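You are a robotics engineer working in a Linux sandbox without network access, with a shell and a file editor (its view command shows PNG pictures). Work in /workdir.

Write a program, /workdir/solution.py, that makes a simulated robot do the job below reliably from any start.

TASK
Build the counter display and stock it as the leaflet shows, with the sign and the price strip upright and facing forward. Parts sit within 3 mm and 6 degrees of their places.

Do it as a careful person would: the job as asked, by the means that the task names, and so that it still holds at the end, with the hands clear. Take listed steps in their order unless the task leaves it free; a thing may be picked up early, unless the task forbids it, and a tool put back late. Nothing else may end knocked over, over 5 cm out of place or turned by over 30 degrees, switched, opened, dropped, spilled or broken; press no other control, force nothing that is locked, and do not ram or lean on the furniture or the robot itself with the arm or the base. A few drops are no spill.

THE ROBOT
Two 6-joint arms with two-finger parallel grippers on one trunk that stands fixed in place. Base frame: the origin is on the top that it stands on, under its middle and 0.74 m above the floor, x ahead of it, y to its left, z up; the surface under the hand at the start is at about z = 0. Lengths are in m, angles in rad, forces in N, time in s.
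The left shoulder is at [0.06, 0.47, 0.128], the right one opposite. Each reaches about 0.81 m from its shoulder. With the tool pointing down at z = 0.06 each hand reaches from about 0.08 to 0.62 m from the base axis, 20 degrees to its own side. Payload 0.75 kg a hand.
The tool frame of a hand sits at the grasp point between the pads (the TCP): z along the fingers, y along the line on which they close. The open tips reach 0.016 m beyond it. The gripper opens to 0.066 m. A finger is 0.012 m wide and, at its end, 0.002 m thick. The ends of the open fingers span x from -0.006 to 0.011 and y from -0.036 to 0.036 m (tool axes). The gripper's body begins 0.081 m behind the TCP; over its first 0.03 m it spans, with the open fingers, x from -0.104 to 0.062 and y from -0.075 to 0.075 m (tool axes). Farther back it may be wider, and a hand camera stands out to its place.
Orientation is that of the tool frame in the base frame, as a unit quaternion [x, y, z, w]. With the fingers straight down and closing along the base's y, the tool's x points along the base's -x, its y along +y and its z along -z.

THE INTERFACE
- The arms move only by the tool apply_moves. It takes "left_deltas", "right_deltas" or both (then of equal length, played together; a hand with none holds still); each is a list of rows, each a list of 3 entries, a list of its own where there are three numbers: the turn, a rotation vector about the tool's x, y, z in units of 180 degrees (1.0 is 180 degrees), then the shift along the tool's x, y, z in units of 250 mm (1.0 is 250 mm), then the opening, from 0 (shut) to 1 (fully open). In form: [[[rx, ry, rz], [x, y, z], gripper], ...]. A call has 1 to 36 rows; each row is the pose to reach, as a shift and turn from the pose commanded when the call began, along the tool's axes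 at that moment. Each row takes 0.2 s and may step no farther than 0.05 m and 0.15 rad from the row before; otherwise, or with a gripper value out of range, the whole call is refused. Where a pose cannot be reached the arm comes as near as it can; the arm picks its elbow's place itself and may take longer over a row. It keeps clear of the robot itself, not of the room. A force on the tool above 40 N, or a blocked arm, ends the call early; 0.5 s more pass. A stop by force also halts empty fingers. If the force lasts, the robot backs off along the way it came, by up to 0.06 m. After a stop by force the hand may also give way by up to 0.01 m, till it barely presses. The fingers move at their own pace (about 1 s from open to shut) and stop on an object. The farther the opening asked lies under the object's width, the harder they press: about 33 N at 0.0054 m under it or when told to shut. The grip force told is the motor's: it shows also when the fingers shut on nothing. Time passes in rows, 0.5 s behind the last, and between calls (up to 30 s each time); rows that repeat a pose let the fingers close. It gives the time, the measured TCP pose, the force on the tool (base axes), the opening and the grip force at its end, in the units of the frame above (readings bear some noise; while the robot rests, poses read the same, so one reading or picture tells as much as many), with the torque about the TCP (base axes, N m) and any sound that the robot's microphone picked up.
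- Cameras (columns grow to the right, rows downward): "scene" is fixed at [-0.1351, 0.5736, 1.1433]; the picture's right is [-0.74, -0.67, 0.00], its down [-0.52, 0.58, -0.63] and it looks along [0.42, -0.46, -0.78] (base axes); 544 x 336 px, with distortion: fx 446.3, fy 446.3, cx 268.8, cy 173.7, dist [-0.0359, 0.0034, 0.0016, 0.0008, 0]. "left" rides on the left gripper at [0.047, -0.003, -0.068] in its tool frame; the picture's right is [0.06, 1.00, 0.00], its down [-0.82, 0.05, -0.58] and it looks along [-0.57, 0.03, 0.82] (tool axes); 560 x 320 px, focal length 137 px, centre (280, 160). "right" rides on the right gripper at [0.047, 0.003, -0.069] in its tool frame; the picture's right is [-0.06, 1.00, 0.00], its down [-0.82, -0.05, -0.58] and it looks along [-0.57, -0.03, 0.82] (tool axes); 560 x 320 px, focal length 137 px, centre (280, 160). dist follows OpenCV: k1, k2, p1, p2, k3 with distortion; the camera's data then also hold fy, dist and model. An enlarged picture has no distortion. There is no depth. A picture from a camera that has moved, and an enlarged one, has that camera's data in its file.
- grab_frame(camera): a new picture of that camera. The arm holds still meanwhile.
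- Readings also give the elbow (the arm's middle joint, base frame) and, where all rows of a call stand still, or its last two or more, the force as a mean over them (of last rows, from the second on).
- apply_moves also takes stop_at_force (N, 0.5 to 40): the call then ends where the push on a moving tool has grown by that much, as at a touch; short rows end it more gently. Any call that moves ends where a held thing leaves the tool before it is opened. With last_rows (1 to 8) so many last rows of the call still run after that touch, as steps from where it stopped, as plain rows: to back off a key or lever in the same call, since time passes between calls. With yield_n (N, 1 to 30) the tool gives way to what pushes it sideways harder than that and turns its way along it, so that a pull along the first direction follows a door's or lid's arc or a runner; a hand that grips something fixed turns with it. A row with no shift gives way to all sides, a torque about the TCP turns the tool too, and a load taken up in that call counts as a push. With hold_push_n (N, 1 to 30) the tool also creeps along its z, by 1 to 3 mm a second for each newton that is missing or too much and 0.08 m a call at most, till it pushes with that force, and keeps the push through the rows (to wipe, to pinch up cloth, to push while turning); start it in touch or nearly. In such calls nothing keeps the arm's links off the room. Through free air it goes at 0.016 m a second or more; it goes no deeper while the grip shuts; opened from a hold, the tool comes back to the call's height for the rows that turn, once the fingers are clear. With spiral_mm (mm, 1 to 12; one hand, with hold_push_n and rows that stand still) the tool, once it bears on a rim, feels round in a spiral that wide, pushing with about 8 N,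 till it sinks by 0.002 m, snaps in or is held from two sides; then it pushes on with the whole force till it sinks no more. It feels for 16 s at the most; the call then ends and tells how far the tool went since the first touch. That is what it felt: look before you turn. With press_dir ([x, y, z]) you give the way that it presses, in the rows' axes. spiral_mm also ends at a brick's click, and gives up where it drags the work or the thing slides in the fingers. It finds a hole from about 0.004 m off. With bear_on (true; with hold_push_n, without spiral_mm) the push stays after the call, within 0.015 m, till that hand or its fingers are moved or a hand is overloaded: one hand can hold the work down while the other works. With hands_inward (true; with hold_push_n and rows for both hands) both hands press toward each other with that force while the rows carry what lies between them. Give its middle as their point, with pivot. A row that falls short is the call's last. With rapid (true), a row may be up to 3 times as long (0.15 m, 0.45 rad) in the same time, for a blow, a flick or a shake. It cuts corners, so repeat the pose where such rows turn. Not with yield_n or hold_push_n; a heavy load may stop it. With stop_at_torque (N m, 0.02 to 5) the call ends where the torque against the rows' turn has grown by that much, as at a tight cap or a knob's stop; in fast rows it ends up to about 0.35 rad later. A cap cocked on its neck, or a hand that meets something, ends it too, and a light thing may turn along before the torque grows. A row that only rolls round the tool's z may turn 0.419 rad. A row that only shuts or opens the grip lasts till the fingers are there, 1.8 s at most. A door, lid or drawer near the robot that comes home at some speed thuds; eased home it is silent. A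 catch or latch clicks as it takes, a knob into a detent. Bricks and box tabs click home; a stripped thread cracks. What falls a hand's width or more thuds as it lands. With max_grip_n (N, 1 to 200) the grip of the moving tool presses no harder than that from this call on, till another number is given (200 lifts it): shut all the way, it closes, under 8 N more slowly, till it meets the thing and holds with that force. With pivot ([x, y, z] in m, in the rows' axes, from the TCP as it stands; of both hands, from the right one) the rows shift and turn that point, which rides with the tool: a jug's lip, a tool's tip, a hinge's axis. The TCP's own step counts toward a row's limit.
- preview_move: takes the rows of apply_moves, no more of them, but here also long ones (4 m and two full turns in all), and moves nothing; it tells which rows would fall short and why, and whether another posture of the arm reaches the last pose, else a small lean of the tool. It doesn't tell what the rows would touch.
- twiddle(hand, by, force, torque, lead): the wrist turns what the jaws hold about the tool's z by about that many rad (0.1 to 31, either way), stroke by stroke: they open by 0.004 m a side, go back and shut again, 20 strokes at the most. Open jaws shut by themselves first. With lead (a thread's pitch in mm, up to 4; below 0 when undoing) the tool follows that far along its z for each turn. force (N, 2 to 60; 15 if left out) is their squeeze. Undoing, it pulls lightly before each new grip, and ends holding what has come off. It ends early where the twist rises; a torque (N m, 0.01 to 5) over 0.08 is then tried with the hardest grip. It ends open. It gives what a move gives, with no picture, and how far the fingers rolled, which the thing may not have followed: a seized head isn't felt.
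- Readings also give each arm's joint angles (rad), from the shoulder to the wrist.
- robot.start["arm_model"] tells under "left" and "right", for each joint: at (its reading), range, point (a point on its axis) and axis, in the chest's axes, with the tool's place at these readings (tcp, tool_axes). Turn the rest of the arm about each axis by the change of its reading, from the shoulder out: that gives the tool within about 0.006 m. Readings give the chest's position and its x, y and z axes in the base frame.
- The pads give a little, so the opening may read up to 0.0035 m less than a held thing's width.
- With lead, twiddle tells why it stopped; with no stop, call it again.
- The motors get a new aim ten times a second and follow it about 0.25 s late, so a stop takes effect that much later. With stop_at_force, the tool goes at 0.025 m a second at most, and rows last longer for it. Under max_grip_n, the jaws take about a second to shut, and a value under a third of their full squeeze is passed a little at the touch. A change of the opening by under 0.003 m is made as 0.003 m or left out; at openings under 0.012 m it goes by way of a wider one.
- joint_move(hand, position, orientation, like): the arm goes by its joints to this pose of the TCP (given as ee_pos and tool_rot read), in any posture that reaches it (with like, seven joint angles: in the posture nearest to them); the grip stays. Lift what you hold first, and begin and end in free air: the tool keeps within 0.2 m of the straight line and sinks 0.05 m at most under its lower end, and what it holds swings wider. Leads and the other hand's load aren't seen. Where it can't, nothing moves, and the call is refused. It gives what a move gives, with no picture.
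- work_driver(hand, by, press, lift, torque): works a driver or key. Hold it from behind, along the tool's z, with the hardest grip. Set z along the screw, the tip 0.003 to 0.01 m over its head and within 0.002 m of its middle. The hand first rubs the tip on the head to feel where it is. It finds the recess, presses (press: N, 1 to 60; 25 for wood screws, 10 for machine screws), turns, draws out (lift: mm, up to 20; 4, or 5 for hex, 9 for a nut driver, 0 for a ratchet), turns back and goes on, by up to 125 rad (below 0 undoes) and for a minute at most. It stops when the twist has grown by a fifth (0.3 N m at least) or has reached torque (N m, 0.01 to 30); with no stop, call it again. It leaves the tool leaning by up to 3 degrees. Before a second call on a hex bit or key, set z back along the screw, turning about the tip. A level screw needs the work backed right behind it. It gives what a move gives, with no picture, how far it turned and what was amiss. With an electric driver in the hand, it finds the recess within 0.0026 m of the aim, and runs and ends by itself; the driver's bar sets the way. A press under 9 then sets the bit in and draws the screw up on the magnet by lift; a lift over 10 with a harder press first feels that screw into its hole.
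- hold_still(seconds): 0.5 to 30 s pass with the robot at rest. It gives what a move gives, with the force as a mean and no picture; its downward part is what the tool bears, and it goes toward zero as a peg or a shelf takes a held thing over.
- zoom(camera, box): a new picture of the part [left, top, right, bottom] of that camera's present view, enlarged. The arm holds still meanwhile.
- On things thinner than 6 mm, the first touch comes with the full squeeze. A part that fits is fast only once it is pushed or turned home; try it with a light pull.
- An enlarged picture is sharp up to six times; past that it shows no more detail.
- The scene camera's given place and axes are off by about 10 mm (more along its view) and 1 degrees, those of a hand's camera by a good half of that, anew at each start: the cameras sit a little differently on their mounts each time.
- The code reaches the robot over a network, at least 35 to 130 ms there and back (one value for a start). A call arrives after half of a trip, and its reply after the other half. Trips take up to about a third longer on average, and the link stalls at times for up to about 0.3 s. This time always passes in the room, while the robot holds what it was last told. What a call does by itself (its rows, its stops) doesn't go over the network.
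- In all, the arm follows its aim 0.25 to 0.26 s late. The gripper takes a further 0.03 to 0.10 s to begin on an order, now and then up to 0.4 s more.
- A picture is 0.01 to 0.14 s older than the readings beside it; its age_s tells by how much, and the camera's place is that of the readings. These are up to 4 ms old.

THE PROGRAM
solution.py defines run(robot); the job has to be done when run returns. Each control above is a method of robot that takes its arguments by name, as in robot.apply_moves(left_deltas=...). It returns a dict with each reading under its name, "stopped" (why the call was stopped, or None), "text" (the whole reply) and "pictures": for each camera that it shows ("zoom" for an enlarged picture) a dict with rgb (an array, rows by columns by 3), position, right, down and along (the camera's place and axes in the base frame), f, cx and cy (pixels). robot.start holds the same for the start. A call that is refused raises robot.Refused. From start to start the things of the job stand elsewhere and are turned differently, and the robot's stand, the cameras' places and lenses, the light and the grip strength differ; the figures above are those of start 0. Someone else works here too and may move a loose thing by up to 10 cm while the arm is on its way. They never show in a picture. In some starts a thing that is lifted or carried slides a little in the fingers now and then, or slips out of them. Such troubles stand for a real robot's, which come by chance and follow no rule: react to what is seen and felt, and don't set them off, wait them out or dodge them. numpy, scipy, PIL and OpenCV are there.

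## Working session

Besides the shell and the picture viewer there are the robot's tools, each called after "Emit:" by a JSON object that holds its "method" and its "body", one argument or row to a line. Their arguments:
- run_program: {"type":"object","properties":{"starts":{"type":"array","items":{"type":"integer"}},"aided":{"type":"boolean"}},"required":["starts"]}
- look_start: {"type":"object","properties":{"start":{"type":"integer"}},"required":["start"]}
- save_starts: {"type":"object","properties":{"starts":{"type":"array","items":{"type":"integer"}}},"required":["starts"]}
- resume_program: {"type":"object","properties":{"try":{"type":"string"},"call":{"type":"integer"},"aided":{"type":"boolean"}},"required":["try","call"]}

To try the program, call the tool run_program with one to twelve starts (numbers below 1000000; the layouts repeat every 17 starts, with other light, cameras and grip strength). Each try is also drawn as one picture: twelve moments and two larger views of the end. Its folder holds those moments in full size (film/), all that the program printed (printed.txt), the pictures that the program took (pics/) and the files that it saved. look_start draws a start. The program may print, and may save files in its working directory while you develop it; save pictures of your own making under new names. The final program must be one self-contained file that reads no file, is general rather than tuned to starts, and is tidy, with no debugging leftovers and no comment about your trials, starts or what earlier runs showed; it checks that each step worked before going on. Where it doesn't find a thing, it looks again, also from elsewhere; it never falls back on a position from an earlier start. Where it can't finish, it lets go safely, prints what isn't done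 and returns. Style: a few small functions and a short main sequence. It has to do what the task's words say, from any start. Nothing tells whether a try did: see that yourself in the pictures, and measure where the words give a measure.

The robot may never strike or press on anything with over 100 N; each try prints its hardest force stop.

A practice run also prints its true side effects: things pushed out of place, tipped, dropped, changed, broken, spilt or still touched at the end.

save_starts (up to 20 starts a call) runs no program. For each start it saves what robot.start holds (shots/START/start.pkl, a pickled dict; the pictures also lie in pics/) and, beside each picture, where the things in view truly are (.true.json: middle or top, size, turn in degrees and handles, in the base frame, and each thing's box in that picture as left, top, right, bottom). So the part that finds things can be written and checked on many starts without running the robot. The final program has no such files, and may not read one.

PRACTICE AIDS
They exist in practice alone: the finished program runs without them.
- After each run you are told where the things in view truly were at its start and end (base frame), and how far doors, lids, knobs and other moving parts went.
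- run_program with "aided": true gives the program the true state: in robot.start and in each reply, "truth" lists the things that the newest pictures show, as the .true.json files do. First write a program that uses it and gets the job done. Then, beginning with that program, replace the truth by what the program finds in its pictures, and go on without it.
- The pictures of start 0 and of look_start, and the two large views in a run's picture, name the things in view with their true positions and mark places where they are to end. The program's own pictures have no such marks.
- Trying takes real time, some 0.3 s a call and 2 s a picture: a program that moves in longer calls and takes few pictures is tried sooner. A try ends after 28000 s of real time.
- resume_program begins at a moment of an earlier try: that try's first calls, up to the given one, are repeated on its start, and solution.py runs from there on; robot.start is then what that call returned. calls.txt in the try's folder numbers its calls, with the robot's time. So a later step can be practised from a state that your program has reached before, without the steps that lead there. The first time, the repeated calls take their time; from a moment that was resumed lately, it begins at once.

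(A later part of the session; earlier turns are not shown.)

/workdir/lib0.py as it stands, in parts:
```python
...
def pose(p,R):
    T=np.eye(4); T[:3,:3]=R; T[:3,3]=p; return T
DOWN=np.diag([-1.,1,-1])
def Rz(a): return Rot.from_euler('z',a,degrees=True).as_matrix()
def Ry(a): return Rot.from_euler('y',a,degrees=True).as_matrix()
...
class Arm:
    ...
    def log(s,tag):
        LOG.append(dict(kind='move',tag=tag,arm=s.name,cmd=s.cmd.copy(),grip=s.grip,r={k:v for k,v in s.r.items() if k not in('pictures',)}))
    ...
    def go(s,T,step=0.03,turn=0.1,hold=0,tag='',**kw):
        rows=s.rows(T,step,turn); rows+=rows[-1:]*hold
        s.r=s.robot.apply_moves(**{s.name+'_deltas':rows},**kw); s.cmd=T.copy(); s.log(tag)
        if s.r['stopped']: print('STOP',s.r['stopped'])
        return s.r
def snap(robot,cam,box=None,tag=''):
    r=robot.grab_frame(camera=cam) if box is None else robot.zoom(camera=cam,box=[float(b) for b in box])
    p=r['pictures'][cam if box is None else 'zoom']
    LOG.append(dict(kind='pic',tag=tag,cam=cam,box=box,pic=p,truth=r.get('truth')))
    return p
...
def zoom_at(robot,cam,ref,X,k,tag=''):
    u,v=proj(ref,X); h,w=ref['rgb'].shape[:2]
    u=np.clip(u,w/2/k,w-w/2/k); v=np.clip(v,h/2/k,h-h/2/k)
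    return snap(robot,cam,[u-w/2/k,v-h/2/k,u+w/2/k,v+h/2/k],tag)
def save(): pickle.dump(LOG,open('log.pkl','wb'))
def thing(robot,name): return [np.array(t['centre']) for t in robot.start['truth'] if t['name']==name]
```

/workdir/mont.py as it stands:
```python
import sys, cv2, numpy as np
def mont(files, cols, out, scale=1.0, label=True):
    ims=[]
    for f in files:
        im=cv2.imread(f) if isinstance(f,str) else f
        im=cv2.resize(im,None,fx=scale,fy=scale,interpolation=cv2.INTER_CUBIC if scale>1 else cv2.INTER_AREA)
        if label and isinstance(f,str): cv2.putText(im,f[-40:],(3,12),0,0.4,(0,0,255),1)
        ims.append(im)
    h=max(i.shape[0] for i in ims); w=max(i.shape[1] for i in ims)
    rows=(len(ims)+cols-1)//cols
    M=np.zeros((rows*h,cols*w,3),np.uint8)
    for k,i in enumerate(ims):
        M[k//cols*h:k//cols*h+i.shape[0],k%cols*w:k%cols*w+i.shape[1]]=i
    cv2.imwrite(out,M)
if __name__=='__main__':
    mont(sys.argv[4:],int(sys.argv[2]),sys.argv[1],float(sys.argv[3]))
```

Emit:
{"method": "run_program", "body": {
  "starts": [7,13],
  "aided": true
}}

```text
start 7: the program crashed; ended at 0 s after 3 calls; force stops 0; side effects: none; picture: runs/004_start7/film.png
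truly, at the start (base frame, m): stepped side middle [0.351, 0.311, 0.076], turned 0.0 degrees; stepped side middle [0.421, 0.311, 0.076], turned 0.0 degrees; blue header sign middle [0.491, 0.315, 0.047], turned -90.0 degrees; yellow price strip middle [0.291, 0.315, 0.022], turned -90.0 degrees; white step board middle [0.137, -0.221, 0.007], turned 65.0 degrees; green step board middle [0.374, -0.309, 0.007], turned -88.0 degrees; red balm jar middle [0.528, -0.024, 0.017], turned 6.0 degrees; sealed spray middle [0.577, 0.051, 0.039], turned -166.0 degrees; orange balm jar middle [0.506, 0.109, 0.017], turned 113.0 degrees; sealed spray middle [0.442, -0.227, 0.039], turned -39.0 degrees; teal balm jar middle [0.455, -0.342, 0.017], turned 174.0 degrees; sealed spray middle [0.156, -0.025, 0.039], turned -103.0 degrees; purple balm jar middle [0.489, -0.166, 0.017], turned -21.0 degrees; sealed spray middle [0.455, -0.287, 0.039], turned -20.0 degrees; display plinth middle [0.366, 0.03, 0.01], turned -90.0 degrees; display leaflet middle [0.646, -0.294, 0.133], turned -89.0 degrees
truly, at the end (base frame, m): stepped side middle [0.351, 0.311, 0.076], turned 0.0 degrees; stepped side middle [0.421, 0.311, 0.076], turned 0.0 degrees; blue header sign middle [0.491, 0.315, 0.047], turned -90.0 degrees; yellow price strip middle [0.291, 0.315, 0.022], turned -90.0 degrees; white step board middle [0.137, -0.221, 0.007], turned 65.0 degrees; green step board middle [0.374, -0.309, 0.007], turned -88.0 degrees; red balm jar middle [0.528, -0.024, 0.017], turned 6.0 degrees; sealed spray middle [0.577, 0.051, 0.039], turned -166.0 degrees; orange balm jar middle [0.506, 0.109, 0.017], turned 113.0 degrees; sealed spray middle [0.442, -0.227, 0.039], turned -39.0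 degrees; teal balm jar middle [0.455, -0.342, 0.017], turned 174.0 degrees; sealed spray middle [0.156, -0.025, 0.039], turned -103.0 degrees; purple balm jar middle [0.489, -0.166, 0.017], turned -21.0 degrees; sealed spray middle [0.455, -0.287, 0.039], turned -20.0 degrees; display plinth middle [0.366, 0.03, 0.01], turned -90.0 degrees; display leaflet middle [0.646, -0.294, 0.133], turned -89.0 degrees
 0.007], 'size': [0.242, 0.048, 0.014], 'yaw': -88.0, 'tilt': 0, 'foot_top_z': [0.0, 0.014]}, {'name': 'red balm jar', 'centre': [0.528, -0.024, 0.017], 'size': [0.036, 0.036, 0.034], 'yaw': 6.0, 'tilt': 0, 'foot_top_z': [0.0, 0.034]}, {'name': 'sealed spray', 'centre': [0.577, 0.051, 0.039], 'size': [0.03, 0.03, 0.078], 'yaw': -166.0, 'tilt': 0, 'foot_top_z': [0.0, 0.078]}, {'name': 'orange balm jar', 'centre': [0.506, 0.109, 0.017], 'size': [0.036, 0.036, 0.034], 'yaw': 113.0, 'tilt': 0, 'foot_top_z': [0.0, 0.034]}, {'name': 'sealed spray', 'centre': [0.442, -0.227, 0.039], 'size': [0.03, 0.03, 0.078], 'yaw': -39.0, 'tilt': 0, 'foot_top_z': [0.0, 0.078]}, {'name': 'teal balm jar', 'centre': [0.455, -0.342, 0.017], 'size': [0.036, 0.036, 0.034], 'yaw': 174.0, 'tilt': 0, 'foot_top_z': [0.0, 0.034]}, {'name': 'sealed spray', 'centre': [0.156, -0.025, 0.039], 'size': [0.03, 0.03, 0.078], 'yaw': -103.0, 'tilt': 0, 'foot_top_z': [0.0, 0.078]}, {'name': 'purple balm jar', 'centre': [0.489, -0.166, 0.017], 'size': [0.036, 0.036, 0.034], 'yaw': -21.0, 'tilt': 0, 'foot_top_z': [0.0, 0.034]}, {'name': 'sealed spray', 'centre': [0.455, -0.287, 0.039], 'size': [0.03, 0.03, 0.078], 'yaw': -20.0, 'tilt': 0, 'foot_top_z': [0.0, 0.078]}, {'name': 'display plinth', 'centre': [0.366, 0.03, 0.01], 'size': [0.25, 0.152, 0.02], 'yaw': -90.0, 'tilt': 0, 'foot_top_z': [0.0, 0.02]}, {'name':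 'display leaflet', 'centre': [0.646, -0.294, 0.133], 'size': [0.42, 0.193, 0.265], 'yaw': -89.0, 'tilt': 0, 'foot_top_z': [0.0, 0.265]}], 'pictures': {}}
Traceback (most recent call last):
  File "solution.py", line 48, in run
    L.jump(pose([0.12,0.2,0.3],DOWN)); print(L.r['text'])
    ~~~~~~^^^^^^^^^^^^^^^^^^^^^^^^^^^
  File "solution.py", line 16, in jump
    s.r=s.robot.joint_move(hand=s.name,position=[float(v) for v in T[:3,3]],orientation=[float(v) for v in Rot.from_matrix(T[:3,:3]).as_quat()])
        ~~~~~~~~~~~~~~~~~~^^^^^^^^^^^^^^^^^^^^^^^^^^^^^^^^^^^^^^^^^^^^^^^^^^^^^^^^^^^^^^^^^^^^^^^^^^^^^^^^^^^^^^^^^^^^^^^^^^^^^^^^^^^^^^^^^^^^^^
Refused: it found no way there; nothing moved

start 13: the program crashed; ended at 0 s after 3 calls; force stops 0; side effects: none; picture: runs/004_start13/film.png
truly, at the start (base frame, m): stepped side middle [0.301, 0.261, 0.076], turned 0.0 degrees; stepped side middle [0.371, 0.261, 0.076], turned 0.0 degrees; blue header sign middle [0.441, 0.265, 0.047], turned -90.0 degrees; yellow price strip middle [0.241, 0.265, 0.022], turned -90.0 degrees; white step board middle [0.224, -0.284, 0.007], turned -93.0 degrees; green step board middle [0.307, -0.345, 0.007], turned -91.0 degrees; red balm jar middle [0.08, -0.274, 0.017], turned -157.0 degrees; sealed spray middle [0.574, 0.037, 0.039], turned 55.0 degrees; orange balm jar middle [0.448, 0.027, 0.017], turned 4.0 degrees; sealed spray middle [0.443, -0.234, 0.039], turned -64.0 degrees; teal balm jar middle [0.435, -0.488, 0.017], turned 34.0 degrees; sealed spray middle [0.462, 0.099, 0.039], turned -90.0 degrees; purple balm jar middle [0.456, -0.173, 0.017], turned -83.0 degrees; sealed spray middle [0.4, -0.414, 0.039], turned -135.0 degrees; display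 plinth middle [0.316, -0.02, 0.01], turned -90.0 degrees; display leaflet middle [0.594, -0.339, 0.133], turned -89.0 degrees
truly, at the end (base frame, m): stepped side middle [0.301, 0.261, 0.076], turned 0.0 degrees; stepped side middle [0.371, 0.261, 0.076], turned 0.0 degrees; blue header sign middle [0.441, 0.265, 0.047], turned -90.0 degrees; yellow price strip middle [0.241, 0.265, 0.022], turned -90.0 degrees; white step board middle [0.224, -0.284, 0.007], turned -93.0 degrees; green step board middle [0.307, -0.345, 0.007], turned -91.0 degrees; red balm jar middle [0.08, -0.274, 0.017], turned -157.0 degrees; sealed spray middle [0.574, 0.037, 0.039], turned 55.0 degrees; orange balm jar middle [0.448, 0.027, 0.017], turned 4.0 degrees; sealed spray middle [0.443, -0.234, 0.039], turned -64.0 degrees; teal balm jar middle [0.435, -0.488, 0.017], turned 34.0 degrees; sealed spray middle [0.462, 0.099, 0.039], turned -90.0 degrees; purple balm jar middle [0.456, -0.173, 0.017], turned -83.0 degrees; sealed spray middle [0.4, -0.414, 0.039], turned -135.0 degrees; display plinth middle [0.316, -0.02, 0.01], turned -90.0 degrees; display leaflet middle [0.594, -0.339, 0.133], turned -89.0 degrees
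.345, 0.007], 'size': [0.242, 0.048, 0.014], 'yaw': -91.0, 'tilt': 0, 'foot_top_z': [0.0, 0.014]}, {'name': 'red balm jar', 'centre': [0.08, -0.274, 0.017], 'size': [0.036, 0.036, 0.034], 'yaw': -157.0, 'tilt': 0, 'foot_top_z': [0.0, 0.034]}, {'name': 'sealed spray', 'centre': [0.574, 0.037, 0.039], 'size': [0.03, 0.03, 0.078], 'yaw': 55.0, 'tilt': 0, 'foot_top_z': [0.0, 0.078]}, {'name': 'orange balm jar', 'centre': [0.448, 0.027, 0.017], 'size': [0.036, 0.036, 0.034], 'yaw': 4.0, 'tilt': 0, 'foot_top_z': [0.0, 0.034]}, {'name': 'sealed spray', 'centre': [0.443, -0.234, 0.039], 'size': [0.03, 0.03, 0.078], 'yaw': -64.0, 'tilt': 0, 'foot_top_z': [0.0, 0.078]}, {'name': 'teal balm jar', 'centre': [0.435, -0.488, 0.017], 'size': [0.036, 0.036, 0.034], 'yaw': 34.0, 'tilt': 0, 'foot_top_z': [0.0, 0.034]}, {'name': 'sealed spray', 'centre': [0.462, 0.099, 0.039], 'size': [0.03, 0.03, 0.078], 'yaw': -90.0, 'tilt': 0, 'foot_top_z': [0.0, 0.078]}, {'name': 'purple balm jar', 'centre': [0.456, -0.173, 0.017], 'size': [0.036, 0.036, 0.034], 'yaw': -83.0, 'tilt': 0, 'foot_top_z': [0.0, 0.034]}, {'name': 'sealed spray', 'centre': [0.4, -0.414, 0.039], 'size': [0.03, 0.03, 0.078], 'yaw': -135.0, 'tilt': 0, 'foot_top_z': [0.0, 0.078]}, {'name': 'display plinth', 'centre': [0.316, -0.02, 0.01], 'size': [0.25, 0.152, 0.02], 'yaw': -90.0, 'tilt': 0, 'foot_top_z': [0.0, 0.02]}, {'name': 'display leaflet', 'centre': [0.594, -0.339, 0.133], 'size': [0.42, 0.193, 0.265], 'yaw': -89.0, 'tilt': 0, 'foot_top_z': [0.0, 0.265]}], 'pictures': {}}
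Traceback (most recent call last):
  File "solution.py", line 48, in run
    L.jump(pose([0.12,0.2,0.3],DOWN)); print(L.r['text'])
    ~~~~~~^^^^^^^^^^^^^^^^^^^^^^^^^^^
  File "solution.py", line 16, in jump
    s.r=s.robot.joint_move(hand=s.name,position=[float(v) for v in T[:3,3]],orientation=[float(v) for v in Rot.from_matrix(T[:3,:3]).as_quat()])
        ~~~~~~~~~~~~~~~~~~^^^^^^^^^^^^^^^^^^^^^^^^^^^^^^^^^^^^^^^^^^^^^^^^^^^^^^^^^^^^^^^^^^^^^^^^^^^^^^^^^^^^^^^^^^^^^^^^^^^^^^^^^^^^^^^^^^^^^^
Refused: it found no way there; nothing moved
```

```bash
cd /workdir; cut -c1-900 runs/004_start7/printed.txt | head -8
```

```text
every row is in reach
{'stopped': None, 'text': 'left hand would fall short: row 1 (row 1: the arm is stretched; short by 0.303 m and 0.0 rad; no clear posture reaches the last pose from here)', 'left hand would fall short': 'row 1 (row 1: the arm is stretched; short by 0.303 m and 0.0 rad; no clear posture reaches the last pose from here)', 'truth': [{'name': 'stepped side', 'centre': [0.351, 0.311, 0.076], 'size': [0.006, 0.122, 0.144], 'yaw': 0.0, 'tilt': 0, 'foot_top_z': [0.005, 0.148]}, {'name': 'stepped side', 'centre': [0.421, 0.311, 0.076], 'size': [0.006, 0.122, 0.144], 'yaw': 0.0, 'tilt': 0, 'foot_top_z': [0.005, 0.148]}, {'name': 'blue header sign', 'centre': [0.491, 0.315, 0.047], 'size': [0.23, 0.004, 0.085], 'yaw': -90.0, 'tilt': 0, 'foot_top_z': [0.004, 0.089]}, {'name': 'yellow price strip', 'centre': [0.291, 0.315, 0.022], 'size': [0.18, 0.004, 0.036], 'yaw': -90.0, 'tilt': 0, 'foot_top_z': [
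Traceback (most recent call last):
  File "solution.py", line 48, in run
```

```bash
cd /workdir; cat >> lib0.py <<'E'
def rz(a): c,s=np.cos(a),np.sin(a); return np.array([[c,-s,0],[s,c,0],[0,0,1]])
def ry(a): c,s=np.cos(a),np.sin(a); return np.array([[c,0,s],[0,1,0],[-s,0,c]])
SH={'left':np.array([0.06,0.47,0.128]),'right':np.array([0.06,-0.47,0.128])}
SG={'left':-1,'right':1}
def fk(name,q):
    s=SG[name]; A=rz(s*q[0]); p=SH[name]+A@ry(q[1])@[0.05955,0,0.3]; B=A@ry(q[1]+q[2]); p=p+B@[0,0,0.3]
    R=B@rz(s*q[3])@ry(q[4])@rz(s*q[5]); return pose(p+R@[0,0,0.1997],R)
def ik(name,T):
    s=SG[name]; w=T[:3,3]-0.1997*T[:3,2]-SH[name]; a=np.arctan2(w[1],w[0]); r=np.hypot(w[0],w[1]); d=np.linalg.norm(w)
    l1=np.hypot(0.05955,0.3); o=np.arctan2(0.05955,0.3)
    c=(d*d-l1*l1-0.09)/(2*l1*0.3)
    if abs(c)>1: return None
    e=np.arccos(c); q2=np.arctan2(r,w[2])-np.arctan2(0.3*np.sin(e),l1+0.3*np.cos(e))-o; q3=e+o
    M=(rz(a)@ry(q2+q3)).T@T[:3,:3]
    return np.array([s*a,q2,q3,s*np.arctan2(M[1,2],M[0,2]),np.arccos(np.clip(M[2,2],-1,1)),s*np.arctan2(M[2,1],-M[2,0])])
def qof(r,name): return np.delete(np.array(r[name+'_joint angles']),2)
E
python3 - <<'E'
from lib0 import *
for s in range(4):
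    d=pickle.load(open(f'shots/{s}/start.pkl','rb'))
    for n in ['left','right']:
        q=np.delete(d['arm_model'][n]['at'],2)
        T=fk(n,q); print(np.round(T[:3,3]-d[n+'_ee_pos'],4), np.round(ik(n,pose(d[n+'_ee_pos'],Rot.from_quat(d[n+'_tool_rot']).as_matrix()))-q,4))
E
cat > exp.py <<'E'
def run(robot):
    L=Arm(robot,'left'); R=Arm(robot,'right')
    P=thing(robot,'display plinth')[0]
    L.go(pose([0.2,0.3,0.25],DOWN)); L.go(pose([0.25,0.68,0.25],DOWN))
    R.go(pose([0.3,-0.3,0.25],DOWN)); R.go(pose([0.25,-0.66,0.25],DOWN))
    sc=snap(robot,'scene')
    for d in ([0,0.06,0],[0,-0.06,0]):
        zoom_at(robot,'scene',sc,P+d,6,'plinth')
    zoom_at(robot,'scene',sc,P,4,'plinth')
    for n in ['white step board','green step board']:
        zoom_at(robot,'scene',sc,thing(robot,n)[0],4.5,n)
    for n in ['stepped side','blue header sign','yellow price strip','sealed spray','red balm jar']:
        zoom_at(robot,'scene',sc,thing(robot,n)[0],5,n)
    save()
E
cat lib0.py exp.py > solution.py
```

```text
[-0.0001  0.      0.0002] [-0.0004  0.0002  0.0004  0.0008 -0.0007  0.0007]
[-0.0002 -0.     -0.0001] [-0.0001 -0.0003  0.0001 -0.0004 -0.0011  0.0005]
[ 0.0001 -0.0002  0.0001] [-0.0004 -0.0019  0.0031  0.0005 -0.0029  0.0008]
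[-0.0002  0.      0.    ] [ 0.001   0.0004 -0.0004 -0.0029 -0.0001  0.0007]
[-0.0002 -0.0001 -0.    ] [-0.0008  0.0002 -0.0004  0.0007 -0.0001  0.0006]
[-0.     -0.0001  0.0001] [ 0.0004 -0.0009  0.0013 -0.0006 -0.0021  0.001 ]
[-0.0002  0.      0.0003] [ 0.0008  0.0006  0.0001 -0.002  -0.0007  0.0017]
[-0.0001 -0.0001  0.0001] [ 0.0003  0.0013 -0.002  -0.0009  0.0009  0.001 ]
```

Emit:
{"method": "run_program", "body": {
  "starts": [7],
  "aided": true
}}

```text
start 7: the program ran to its end; ended at 11 s after 15 calls; force stops 0; side effects: none; picture: runs/005_start7/film.png
truly, at the start (base frame, m): stepped side middle [0.351, 0.311, 0.076], turned 0.0 degrees; stepped side middle [0.421, 0.311, 0.076], turned 0.0 degrees; blue header sign middle [0.491, 0.315, 0.047], turned -90.0 degrees; yellow price strip middle [0.291, 0.315, 0.022], turned -90.0 degrees; white step board middle [0.137, -0.221, 0.007], turned 65.0 degrees; green step board middle [0.374, -0.309, 0.007], turned -88.0 degrees; red balm jar middle [0.528, -0.024, 0.017], turned 6.0 degrees; sealed spray middle [0.577, 0.051, 0.039], turned -166.0 degrees; orange balm jar middle [0.506, 0.109, 0.017], turned 113.0 degrees; sealed spray middle [0.442, -0.227, 0.039], turned -39.0 degrees; teal balm jar middle [0.455, -0.342, 0.017], turned 174.0 degrees; sealed spray middle [0.156, -0.025, 0.039], turned -103.0 degrees; purple balm jar middle [0.489, -0.166, 0.017], turned -21.0 degrees; sealed spray middle [0.455, -0.287, 0.039], turned -20.0 degrees; display plinth middle [0.366, 0.03, 0.01], turned -90.0 degrees; display leaflet middle [0.646, -0.294, 0.133], turned -89.0 degrees
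truly, at the end (base frame, m): stepped side middle [0.351, 0.311, 0.076], turned 0.0 degrees; stepped side middle [0.421, 0.311, 0.076], turned 0.0 degrees; blue header sign middle [0.491, 0.315, 0.047], turned -90.0 degrees; yellow price strip middle [0.291, 0.315, 0.022], turned -90.0 degrees; white step board middle [0.137, -0.221, 0.007], turned 65.0 degrees; green step board middle [0.374, -0.309, 0.007], turned -88.0 degrees; red balm jar middle [0.528, -0.024, 0.017], turned 6.0 degrees; sealed spray middle [0.577, 0.051, 0.039], turned -166.0 degrees; orange balm jar middle [0.506, 0.109, 0.017], turned 113.0 degrees; sealed spray middle [0.442, -0.227, 0.039], turned -39.0 degrees; teal balm jar middle [0.455, -0.342, 0.017], turned 174.0 degrees; sealed spray middle [0.156, -0.025, 0.039], turned -103.0 degrees; purple balm jar middle [0.489, -0.166, 0.017], turned -21.0 degrees; sealed spray middle [0.455, -0.287, 0.039], turned -20.0 degrees; white plunger middle [0.296, 0.77, 0.018], turned 90.0 degrees; blue coupling middle [0.361, -0.662, 0.008], turned 90.0 degrees
```

```bash
cd /workdir; ls runs/005_start7 ; python3 mont.py tmp/a.png 3 1 runs/005_start7/pics/0*_zoom.png
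```

```text
calls.txt
film
film.png
log.pkl
pics
printed.txt
solution.py
```

View /workdir/tmp/a.png

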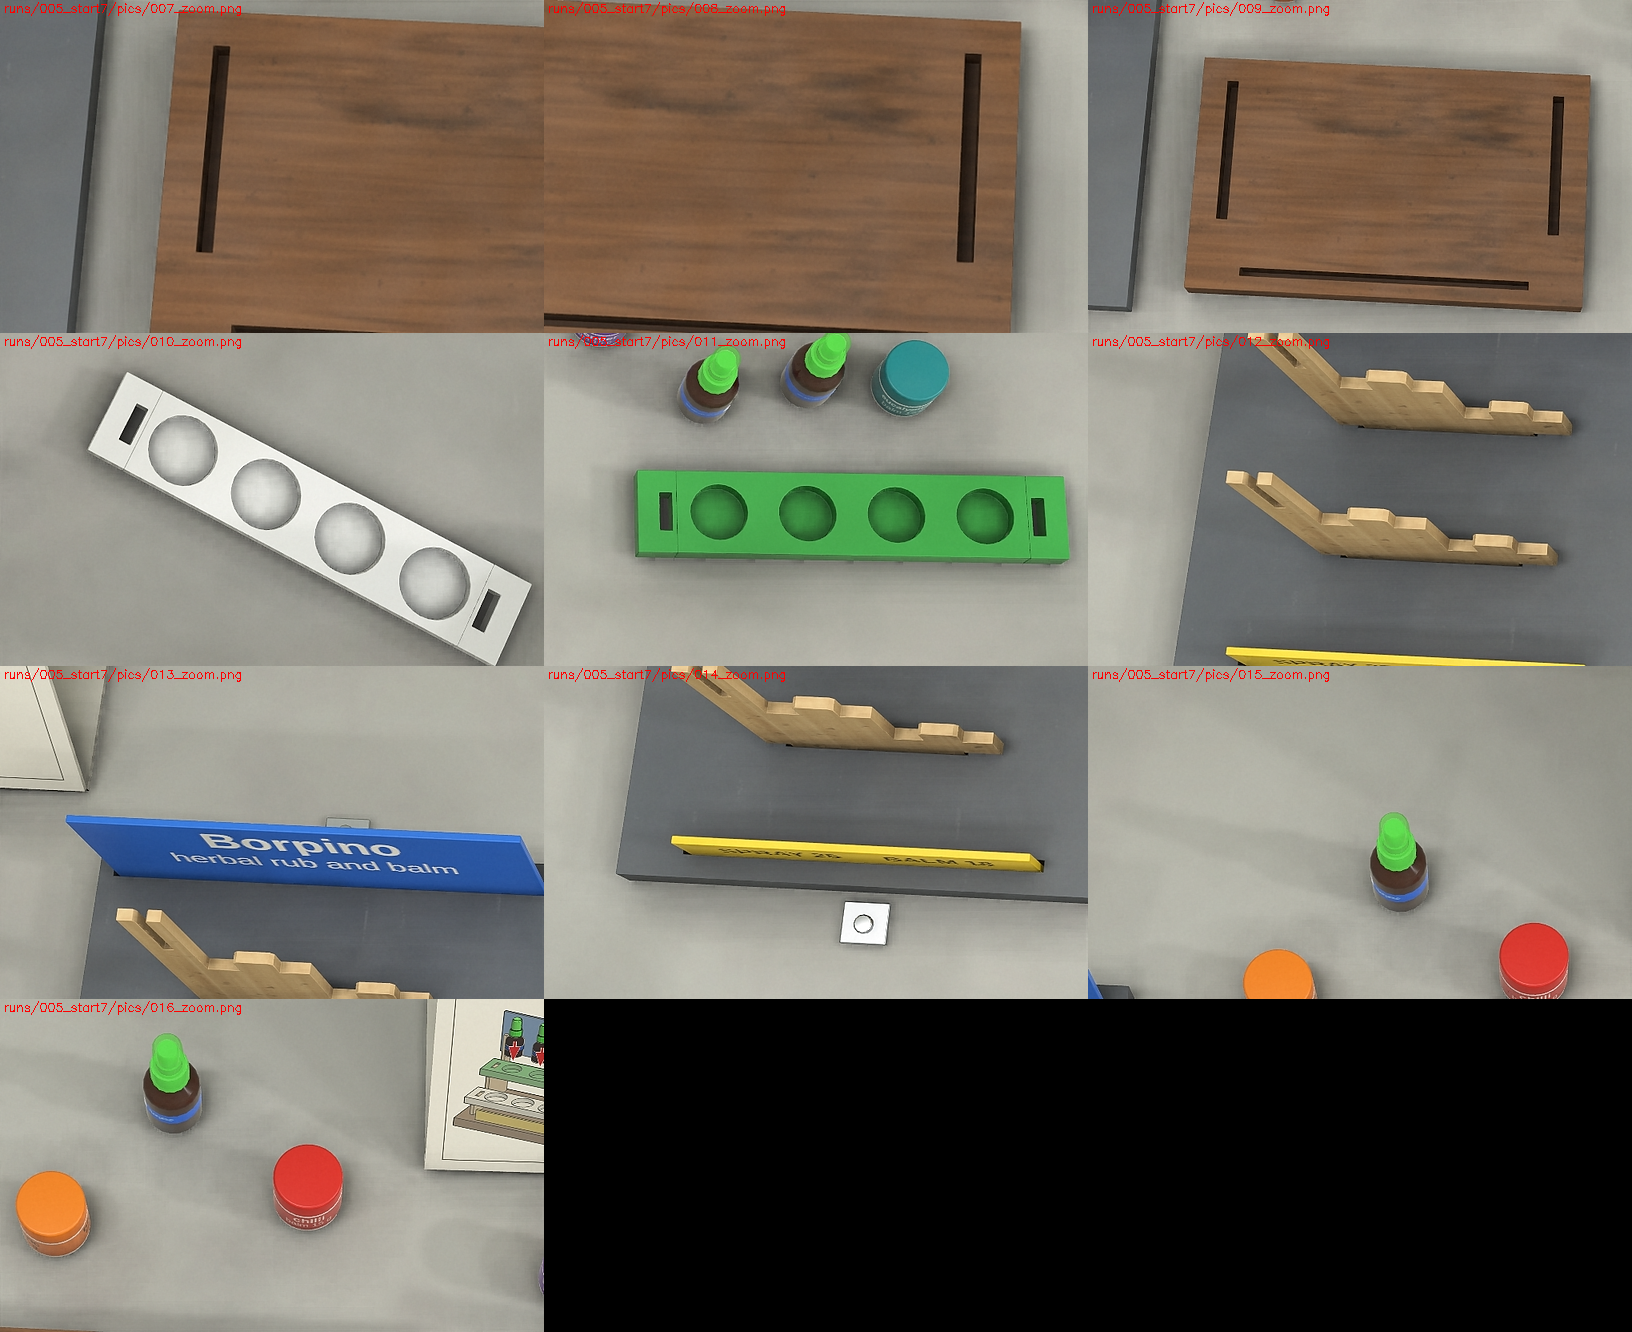

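```bash
cd /workdir; cat >> lib0.py <<'E'
def toolR(az,tilt,roll=0):
    """fingers lean by tilt toward azimuth az; roll 0 has the camera on the lower (rear) side"""
    return Rz(az)@Ry(-tilt)@DOWN@Rz(roll)
CAMT={'left':([0.047,-0.003,-0.068]),'right':([0.047,0.003,-0.069])}
def safe_go(A,T,**kw):
    D=np.linalg.inv(A.cmd)@T; rv=Rot.from_matrix(D[:3,:3]).as_rotvec()
    for k in np.linspace(0,1,12):
        q=ik(A.name,A.cmd@pose(D[:3,3]*k,Rot.from_rotvec(rv*k).as_matrix()))
        if q is None or q[4]>2.15 or abs(q[5])>3.0 or abs(q[3])>3.0 or q[4]<0.25: return False
    A.go(T,**kw); return True
E
cat > exp.py <<'E'
def run(robot):
    L=Arm(robot,'left'); R=Arm(robot,'right')
    P=thing(robot,'display plinth')[0]
    rng=np.random.default_rng(1)
    L.go(pose([0.2,0.3,0.25],DOWN)); L.go(pose([0.25,0.6,0.25],DOWN))
    for A,sg in ((R,1),(L,-1)):
        n=0
        while n<22:
            az=rng.uniform(-30,100)*sg; tilt=rng.uniform(-10,45); roll=rng.choice([0,0,60,-60,90,-90,150,-150])
            Rt=toolR(az,tilt,roll)
            along=Rt@[-0.57,0,0.82]
            dirn=along+Rt@[0.3,0,0.2]; dirn/=np.linalg.norm(dirn)
            if dirn[2]>-0.6: continue
            c=P+[0,0,0.01]-dirn*rng.uniform(0.2,0.3)
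            p=c-Rt@CAMT[A.name]
            if p[2]<0.13 or (sg<0 and p[2]<0.18 and p[1]>P[1]): continue
            if safe_go(A,pose(p,Rt),hold=1):
                snap(robot,A.name,tag='cal'); n+=1
        A.go(pose(A.cmd[:3,3]*[1,1,0]+[0,0,0.22],A.cmd[:3,:3]))
        A.go(pose([0.25,-0.3*sg,0.25],DOWN)); A.go(pose([0.25,-0.6*sg,0.25],DOWN))
    save()
E
cat lib0.py exp.py > solution.py
cat > dry.py <<'E'
import pickle,json,sys,numpy as np,runpy
class Fake:
    def __init__(s,n):
        s.start=pickle.load(open(f'shots/{n}/start.pkl','rb')); s.start['truth']=json.load(open(f'shots/{n}/pics/000_scene.true.json'))['things']; s.n=0
    def apply_moves(s,**k):
        for a in k:
            if a.endswith('deltas'): assert len(k[a])<=36,len(k[a])
        s.n+=1; return s.start
    def grab_frame(s,camera): return s.start
    def zoom(s,camera,box): return {'pictures':{'zoom':s.start['pictures'][camera]}}
f=Fake(int(sys.argv[1])); runpy.run_path('solution.py')['run'](f); print('calls',f.n)
E
timeout 60 python3 dry.py 13; rm -f log.pkl
```

```text
calls 52
```

Emit:
{"method": "run_program", "body": {
  "starts": [13],
  "aided": true
}}

```text
start 13: the program ran to its end; ended at 160 s after 96 calls; force stops 0; side effects: none; picture: runs/006_start13/film.png
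truly, at the start (base frame, m): stepped side middle [0.301, 0.261, 0.076], turned 0.0 degrees; stepped side middle [0.371, 0.261, 0.076], turned 0.0 degrees; blue header sign middle [0.441, 0.265, 0.047], turned -90.0 degrees; yellow price strip middle [0.241, 0.265, 0.022], turned -90.0 degrees; white step board middle [0.224, -0.284, 0.007], turned -93.0 degrees; green step board middle [0.307, -0.345, 0.007], turned -91.0 degrees; red balm jar middle [0.08, -0.274, 0.017], turned -157.0 degrees; sealed spray middle [0.574, 0.037, 0.039], turned 55.0 degrees; orange balm jar middle [0.448, 0.027, 0.017], turned 4.0 degrees; sealed spray middle [0.443, -0.234, 0.039], turned -64.0 degrees; teal balm jar middle [0.435, -0.488, 0.017], turned 34.0 degrees; sealed spray middle [0.462, 0.099, 0.039], turned -90.0 degrees; purple balm jar middle [0.456, -0.173, 0.017], turned -83.0 degrees; sealed spray middle [0.4, -0.414, 0.039], turned -135.0 degrees; display plinth middle [0.316, -0.02, 0.01], turned -90.0 degrees; display leaflet middle [0.594, -0.339, 0.133], turned -89.0 degrees
truly, at the end (base frame, m): stepped side middle [0.301, 0.261, 0.076], turned 0.0 degrees; stepped side middle [0.371, 0.261, 0.076], turned 0.0 degrees; blue header sign middle [0.441, 0.265, 0.047], turned -90.0 degrees; yellow price strip middle [0.241, 0.265, 0.022], turned -90.0 degrees; white step board middle [0.224, -0.284, 0.007], turned -93.0 degrees; green step board middle [0.307, -0.345, 0.007], turned -91.0 degrees; red balm jar middle [0.08, -0.274, 0.017], turned -157.0 degrees; sealed spray middle [0.574, 0.037, 0.039], turned 55.0 degrees; orange balm jar middle [0.448, 0.027, 0.017], turned 4.0 degrees; sealed spray middle [0.443, -0.234, 0.039], turned -64.0 degrees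; teal balm jar middle [0.435, -0.488, 0.017], turned 34.0 degrees; sealed spray middle [0.462, 0.099, 0.039], turned -90.0 degrees; purple balm jar middle [0.456, -0.173, 0.017], turned -83.0 degrees; sealed spray middle [0.4, -0.414, 0.039], turned -135.0 degrees; blue coupling middle [0.311, -0.712, 0.008], turned 90.0 degrees; black plug middle [0.421, -0.715, 0.007], turned 90.0 degrees
```

```bash
cd /workdir; F=$(ls runs/006_start13/pics/0*_right.png | sed -n '2,7p'; ls runs/006_start13/pics/0*_left.png | sed -n '2,7p'); python3 mont.py tmp/a.png 3 1 $F
python3 - <<'E'
from lib0 import *
np.set_printoptions(precision=1,suppress=True,linewidth=200)
L=pickle.load(open('runs/006_start13/log.pkl','rb'))
prev={}
k=0
for e in L:
    if e['kind']=='move':
        n=e['arm']; q=qof(e['r'],n); qc=ik(n,e['cmd'])
        if n in prev and k<30:
            print(n[0],'dq',np.sign(qc-prev[n]).astype(int),'err mrad',(q-qc)*1000,'pos',(np.array(e['r'][n+'_ee_pos'])-e['cmd'][:3,3])*1000,e['r'][n+'_ft_force']); k+=1
        prev[n]=qc
E
```

```text
l dq [-1  1 -1  0 -1 -1] err mrad [-17.9  -3.   21.3  21.    3.1 -19.9] pos [-3.6 -3.  -5.6] [-3.4, -2.4, -4.0]
r dq [ 1 -1  1  1 -1 -1] err mrad [-1.1 25.5 -4.3 -5.9  5.1  8.6] pos [  1.4   0.1 -11.4] [5.1, 7.7, 0.7]
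r dq [ 1  1 -1 -1  1  1] err mrad [ 1.4 -8.   3.3 -2.  -1.7 -3.3] pos [-0.1 -0.8  2.1] [-5.5, -8.2, -2.2]
r dq [ 1  1 -1 -1  1 -1] err mrad [ 0.2 -9.2  7.9 -3.3 -3.9  7.9] pos [ 0.  -1.1  2.3] [-4.8, -9.6, -3.0]
r dq [-1 -1 -1  1  1 -1] err mrad [ 4.7 29.6  1.  -8.5  2.6  6.1] pos [  0.6   2.8 -15.4] [1.0, 2.8, -2.0]
r dq [-1 -1  1  1 -1 -1] err mrad [ 1.4 20.7 -6.2 -1.9  4.5  2. ] pos [ 0.4  1.1 -7.2] [6.3, 6.1, 0.9]
r dq [ 1  1 -1 -1  1  1] err mrad [ 1.5 -4.   4.  -3.2 -2.  -1.1] pos [-0.6 -0.3  1.4] [-2.1, -9.5, -4.4]
r dq [-1 -1  1 -1 -1  1] err mrad [ 6.2 16.6 -7.6 -6.2  9.2  5.9] pos [-0.8  1.7 -4.3] [2.9, 7.0, 0.6]
r dq [-1  1 -1  1  1  1] err mrad [ 3.8 -2.8 -2.1 -5.7 -0.1 -3.9] pos [-0.8  0.4  1.7] [-5.6, -7.9, -2.1]
r dq [-1 -1  1  1 -1  1] err mrad [-4.  22.7 -7.1  3.3  8.3 -5.8] pos [ 1.9  1.3 -8.1] [5.5, 6.7, 2.8]
r dq [ 1  1 -1 -1  1 -1] err mrad [-0.2 -5.5  2.1 -1.1  2.5  9.4] pos [-0.  -1.5  2. ] [-2.9, -6.7, -4.7]
r dq [ 1  1 -1 -1  1  1] err mrad [-213.6 -266.8  247.2  277.5 -266.8  -25.2] pos [ 44.2 -38.8  25.7] [-2.1, -8.2, -3.1]
r dq [-1 -1  1 -1 -1 -1] err mrad [-204.1 -168.2  185.9  298.8 -264.3  -65.4] pos [ 31.8 -29.6  -0.2] [1.4, 5.9, 1.8]
r dq [ 1  1 -1 -1  1  1] err mrad [-220.9 -280.   280.1  283.  -270.9    2.7] pos [ 47.2 -44.   19.9] [-0.4, -8.2, -1.9]
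r dq [-1 -1  1  1 -1 -1] err mrad [-270.2  -20.7  178.   756.8 -138.  -604.9] pos [ 23.4 -31.7 -25.2] [4.2, 3.4, 1.0]
r dq [ 1  1 -1 -1  1 -1] err mrad [-278.6 -234.5  305.7  358.5 -276.1  -93.6] pos [ 50.6 -54.7   4.3] [-3.1, -6.9, -3.8]
r dq [-1  1 -1  1  1  1] err mrad [-302.1 -198.6  455.3  371.8 -282.4 -190.2] pos [ 47.7 -61.5 -23.2] [1.1, 1.6, 3.7]
r dq [ 1 -1  1 -1 -1  1] err mrad [-245.3  -82.   187.2  468.5 -230.5 -284. ] pos [ 28.2 -31.5 -18.6] [4.6, 7.1, -0.3]
r dq [-1 -1  1  1 -1 -1] err mrad [-295.6    9.   177.5  867.8 -120.  -524.6] pos [ 31.2 -34.3 -36.2] [3.9, 3.8, 0.1]
r dq [ 1  1 -1 -1  1  1] err mrad [-286.5  -79.1  177.   460.1 -178.2 -111.6] pos [ 42.5 -34.1 -12. ] [-5.1, -5.9, -1.6]
r dq [-1 -1  1  1 -1  1] err mrad [-337.6  -31.8  227.2  488.9 -166.  -182.7] pos [ 49.  -44.4 -36.8] [5.5, 6.3, 0.3]
r dq [ 1 -1  1 -1 -1 -1] err mrad [-272.9  -61.2   72.6  431.9 -222.   -68.5] pos [ 38.9 -22.1 -13.5] [3.4, 5.8, 0.4]
r dq [ 0 -1 -1  1  1 -1] err mrad [-335.9  -86.   131.2  441.4 -231.2  -82.2] pos [ 50.8 -39.4 -23.7] [0.5, 0.1, -3.6]
r dq [-1 -1  1  1  1  1] err mrad [-462.9   29.8  303.1  407.  -121.5 -280.9] pos [ -2.5 -36.7 -77.9] [4.5, 1.2, 1.0]
r dq [-1 -1  1  0  1 -1] err mrad [-334.9  240.   392.3  -19.  -165.9  -73.9] pos [ -92.5   -8.5 -152.3] [-3.0, 3.8, 0.5]
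l dq [ 1  1 -1 -1  1 -1] err mrad [-1.  -4.4 -4.2 -1.4  6.9 -1. ] pos [0.3 1.3 4.4] [-7.3, 14.7, -6.8]
l dq [-1 -1  1  1 -1  1] err mrad [  4.6  26.3 -10.4  -3.2   9.4  -1. ] pos [-0.2 -3.  -9.3] [4.1, -9.4, 2.6]
l dq [-1  1 -1  1  1 -1] err mrad [  4.9 -10.    2.6  -2.6   2.3   0.7] pos [-2.4  0.6  3.8] [-6.3, 10.2, -4.8]
l dq [ 1  1 -1 -1  1  1] err mrad [-0.9 -6.7 -0.1 -3.6  4.3 -1.4] pos [0.7 1.5 3.3] [-0.6, 2.5, 0.7]
l dq [-1 -1  1  1 -1 -1] err mrad [  1.8  29.2 -10.   -1.8   6.5   1.6] pos [  0.6  -2.5 -11.9] [5.5, -11.6, 3.2]
```

View /workdir/tmp/a.png

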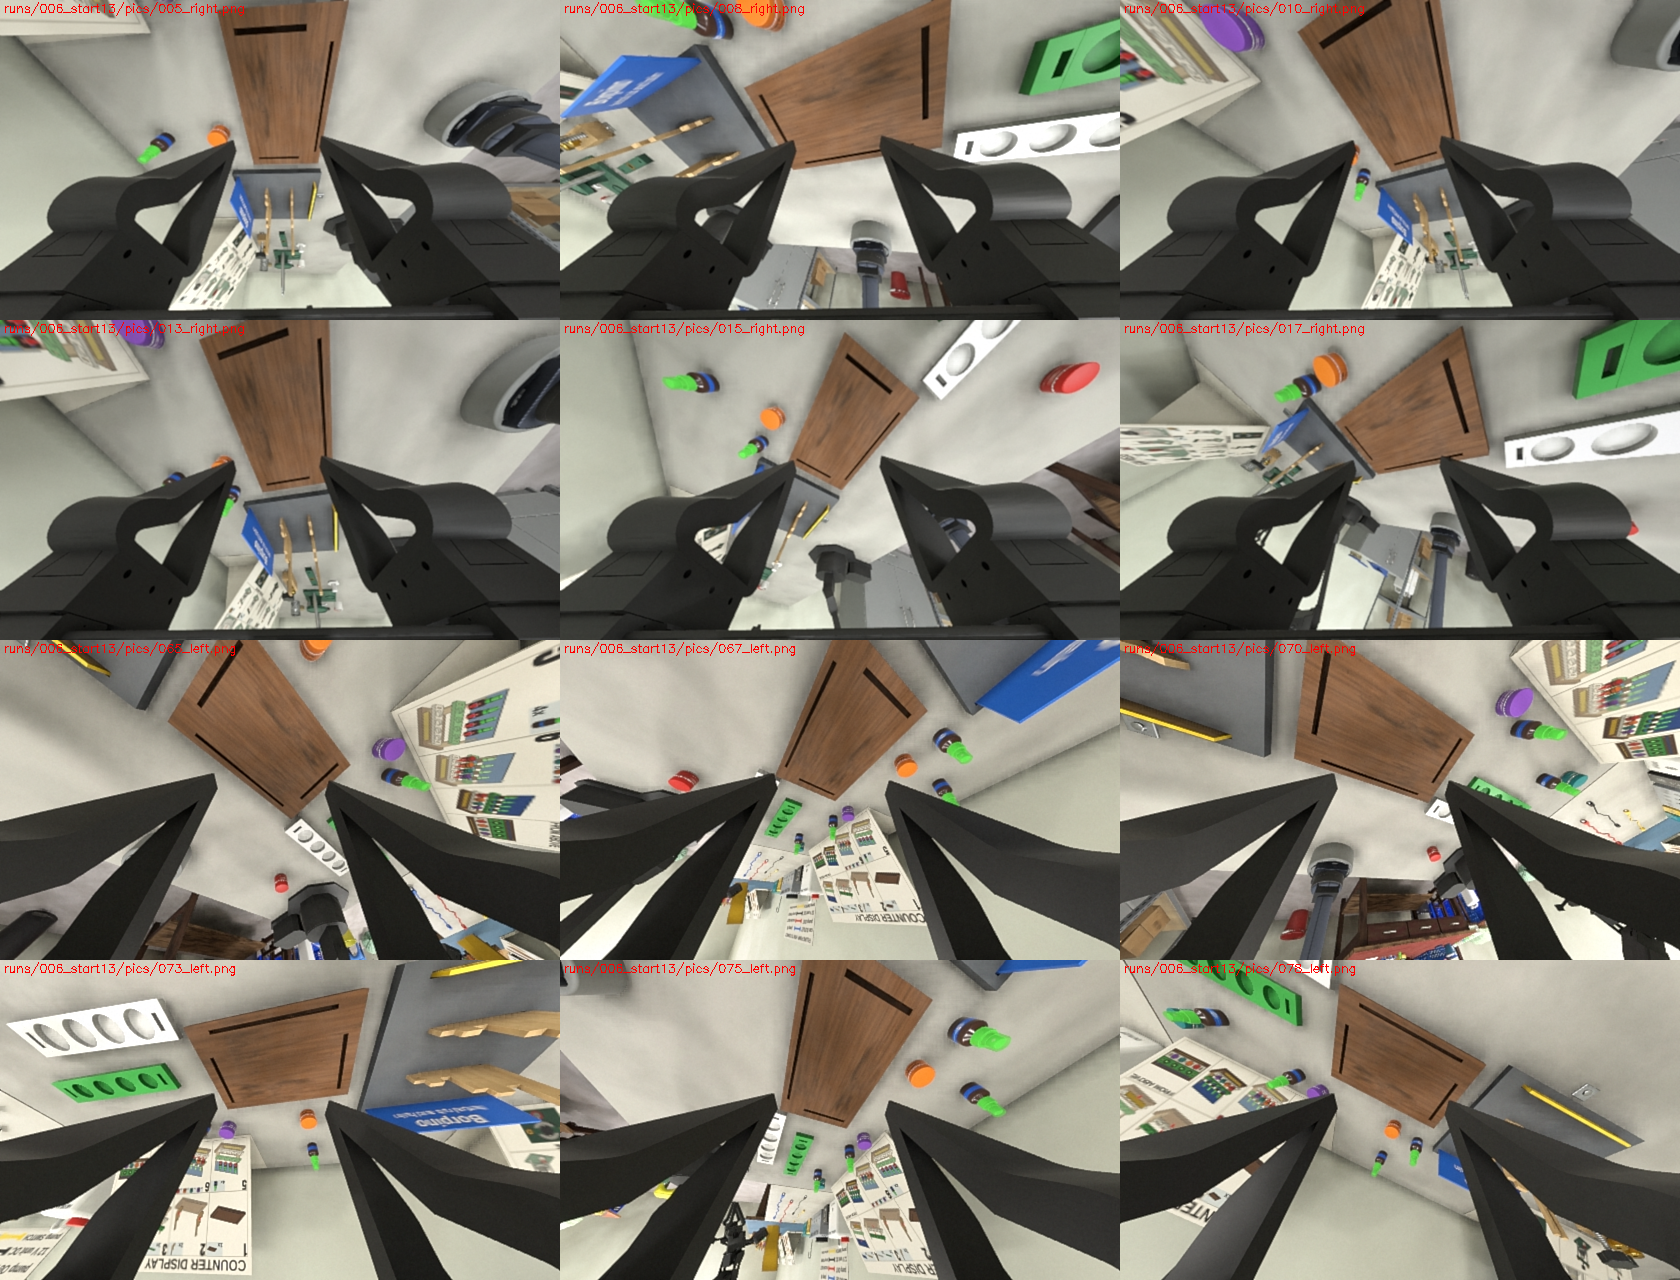

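```bash
cd /workdir; python3 - <<'E'
from lib0 import *
np.set_printoptions(precision=2,suppress=True,linewidth=200)
L=pickle.load(open('runs/006_start13/log.pkl','rb'))
std=set(L[0]['r'].keys())
k=0
for i,e in enumerate(L):
    if e['kind']=='move':
        ex={k:v for k,v in e['r'].items() if k not in std and 'allow a turn' not in k}
        if ex: print(i,e['arm'],ex,ik(e['arm'],e['cmd']),qof(e['r'],e['arm']),e['cmd'][:3,3])
E
```

```text
24 right {'right hand out of reach, approached as far as the arm can': "row 2 (row 2: the arm would meet the robot's body; short by 0.005 m and 0.035 rad)"} [ 1.55  0.5   1.17 -0.6   1.58  1.77] [ 1.34  0.23  1.42 -0.33  1.32  1.74] [0.18 0.   0.17]
38 right {'right hand out of reach, approached as far as the arm can': 'row 20 (row 20: joint 6 at its end (1 is at the shoulder); short by 0.004 m and 0.07 rad)'} [ 1.06 -0.25  2.11 -0.06  0.57 -2.52] [ 0.76 -0.24  2.29  0.8   0.45 -3.05] [ 0.26 -0.13  0.2 ]
65 left {'left hand out of reach, approached as far as the arm can': "row 10 (row 10: the arm would meet the robot's body; short by 0.006 m and 0.087 rad)"} [ 1.43  0.13  1.63 -0.56  1.14 -0.32] [ 1.34  0.3   1.36 -0.41  1.34 -0.17] [0.22 0.04 0.2 ]
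69 left {'left hand out of reach, approached as far as the arm can': 'row 22 (row 22: the arm is stretched; short by 0.003 m and 0.087 rad)'} [ 1.47  0.69  0.79 -0.53  1.75  0.65] [ 1.29  0.96  0.23 -0.35  1.98  0.13] [ 0.21 -0.03  0.18]
71 left {'left hand out of reach, approached as far as the arm can': 'row 1 (row 1: the arm is stretched; short by 0.003 m and 0.052 rad)'} [ 1.21  0.7   0.8  -0.19  1.6   2.42] [ 1.29  0.96  0.23 -0.35  1.98  0.17] [ 0.29 -0.03  0.14]
73 left {'left hand out of reach, approached as far as the arm can': 'row 1 (row 1: the arm is stretched; short by 0.006 m and 0.07 rad)'} [ 1.19  0.59  0.86 -0.11  1.59  1.88] [ 1.29  0.96  0.22 -0.35  1.99  0.17] [ 0.28 -0.02  0.18]
75 left {'left hand out of reach, approached as far as the arm can': 'row 2 (row 2: the arm is stretched; short by 0.004 m and 0.052 rad)'} [1.1  0.9  0.4  0.   1.86 2.67] [ 1.29  0.98  0.21 -0.37  1.99  0.31] [ 0.31 -0.03  0.15]
77 left {'left hand out of reach, approached as far as the arm can': 'row 1 (row 1: the arm is stretched; short by 0.005 m and 0.052 rad)'} [1.08 0.89 0.43 0.04 1.84 2.7 ] [ 1.29  0.99  0.21 -0.37  1.99  0.32] [ 0.32 -0.02  0.15]
79 left {'left hand out of reach, approached as far as the arm can': 'row 7 (row 7: the arm is stretched; short by 0.004 m and 0.052 rad)'} [ 1.2   0.29  1.35 -0.15  1.26  0.57] [ 1.24  0.95  0.23 -0.27  1.94 -0.33] [0.26 0.02 0.19]
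81 left {'left hand out of reach, approached as far as the arm can': 'row 2 (row 2: the arm is stretched; short by 0.003 m and 0.105 rad)'} [ 1.47  0.61  0.84 -0.57  1.65 -2.21] [ 1.24  0.95  0.25 -0.28  1.94 -0.42] [ 0.22 -0.04  0.21]
85 left {'left hand out of reach, approached as far as the arm can': "row 19 (row 19: the arm would meet the robot's body; short by 0.003 m and 0.14 rad)"} [ 1.22  0.38  1.15 -0.15  1.45  0.75] [ 1.34  0.38  1.52 -0.5   0.93  1.81] [0.26 0.01 0.2 ]
87 left {'left hand out of reach, approached as far as the arm can': "row 1 (row 1: the arm would meet the robot's body; short by 0.003 m and 0.087 rad)"} [ 1.3   0.51  1.07 -0.29  1.43  2.19] [ 1.34  0.38  1.52 -0.5   0.93  1.82] [ 0.25 -0.02  0.17]
91 left {'left hand out of reach, approached as far as the arm can': "row 4 (row 4: the arm would meet the robot's body; short by 0.008 m and 0.07 rad)"} [ 1.45  0.58  1.07 -0.55  1.53  0.6 ] [ 1.33  0.29  1.65 -0.62  0.85 -0.17] [ 0.23 -0.02  0.15]
93 left {'left hand out of reach, approached as far as the arm can': "row 1 (row 1: the arm would meet the robot's body; short by 0.021 m and 0.0 rad)"} [ 1.45  0.59  0.83 -0.56  1.72  0.48] [ 1.34  0.29  1.65 -0.62  0.85 -0.16] [ 0.23 -0.02  0.22]
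95 left {'left hand out of reach, approached as far as the arm can': 'row 1 (row 1: the arm is stretched; short by 0.009 m and 0.0 rad)'} [-0.6  -0.42  1.91 -0.    1.65 -0.6 ] [ 0.58  0.83  0.26 -0.15  1.94 -0.39] [0.25 0.6  0.25]
```

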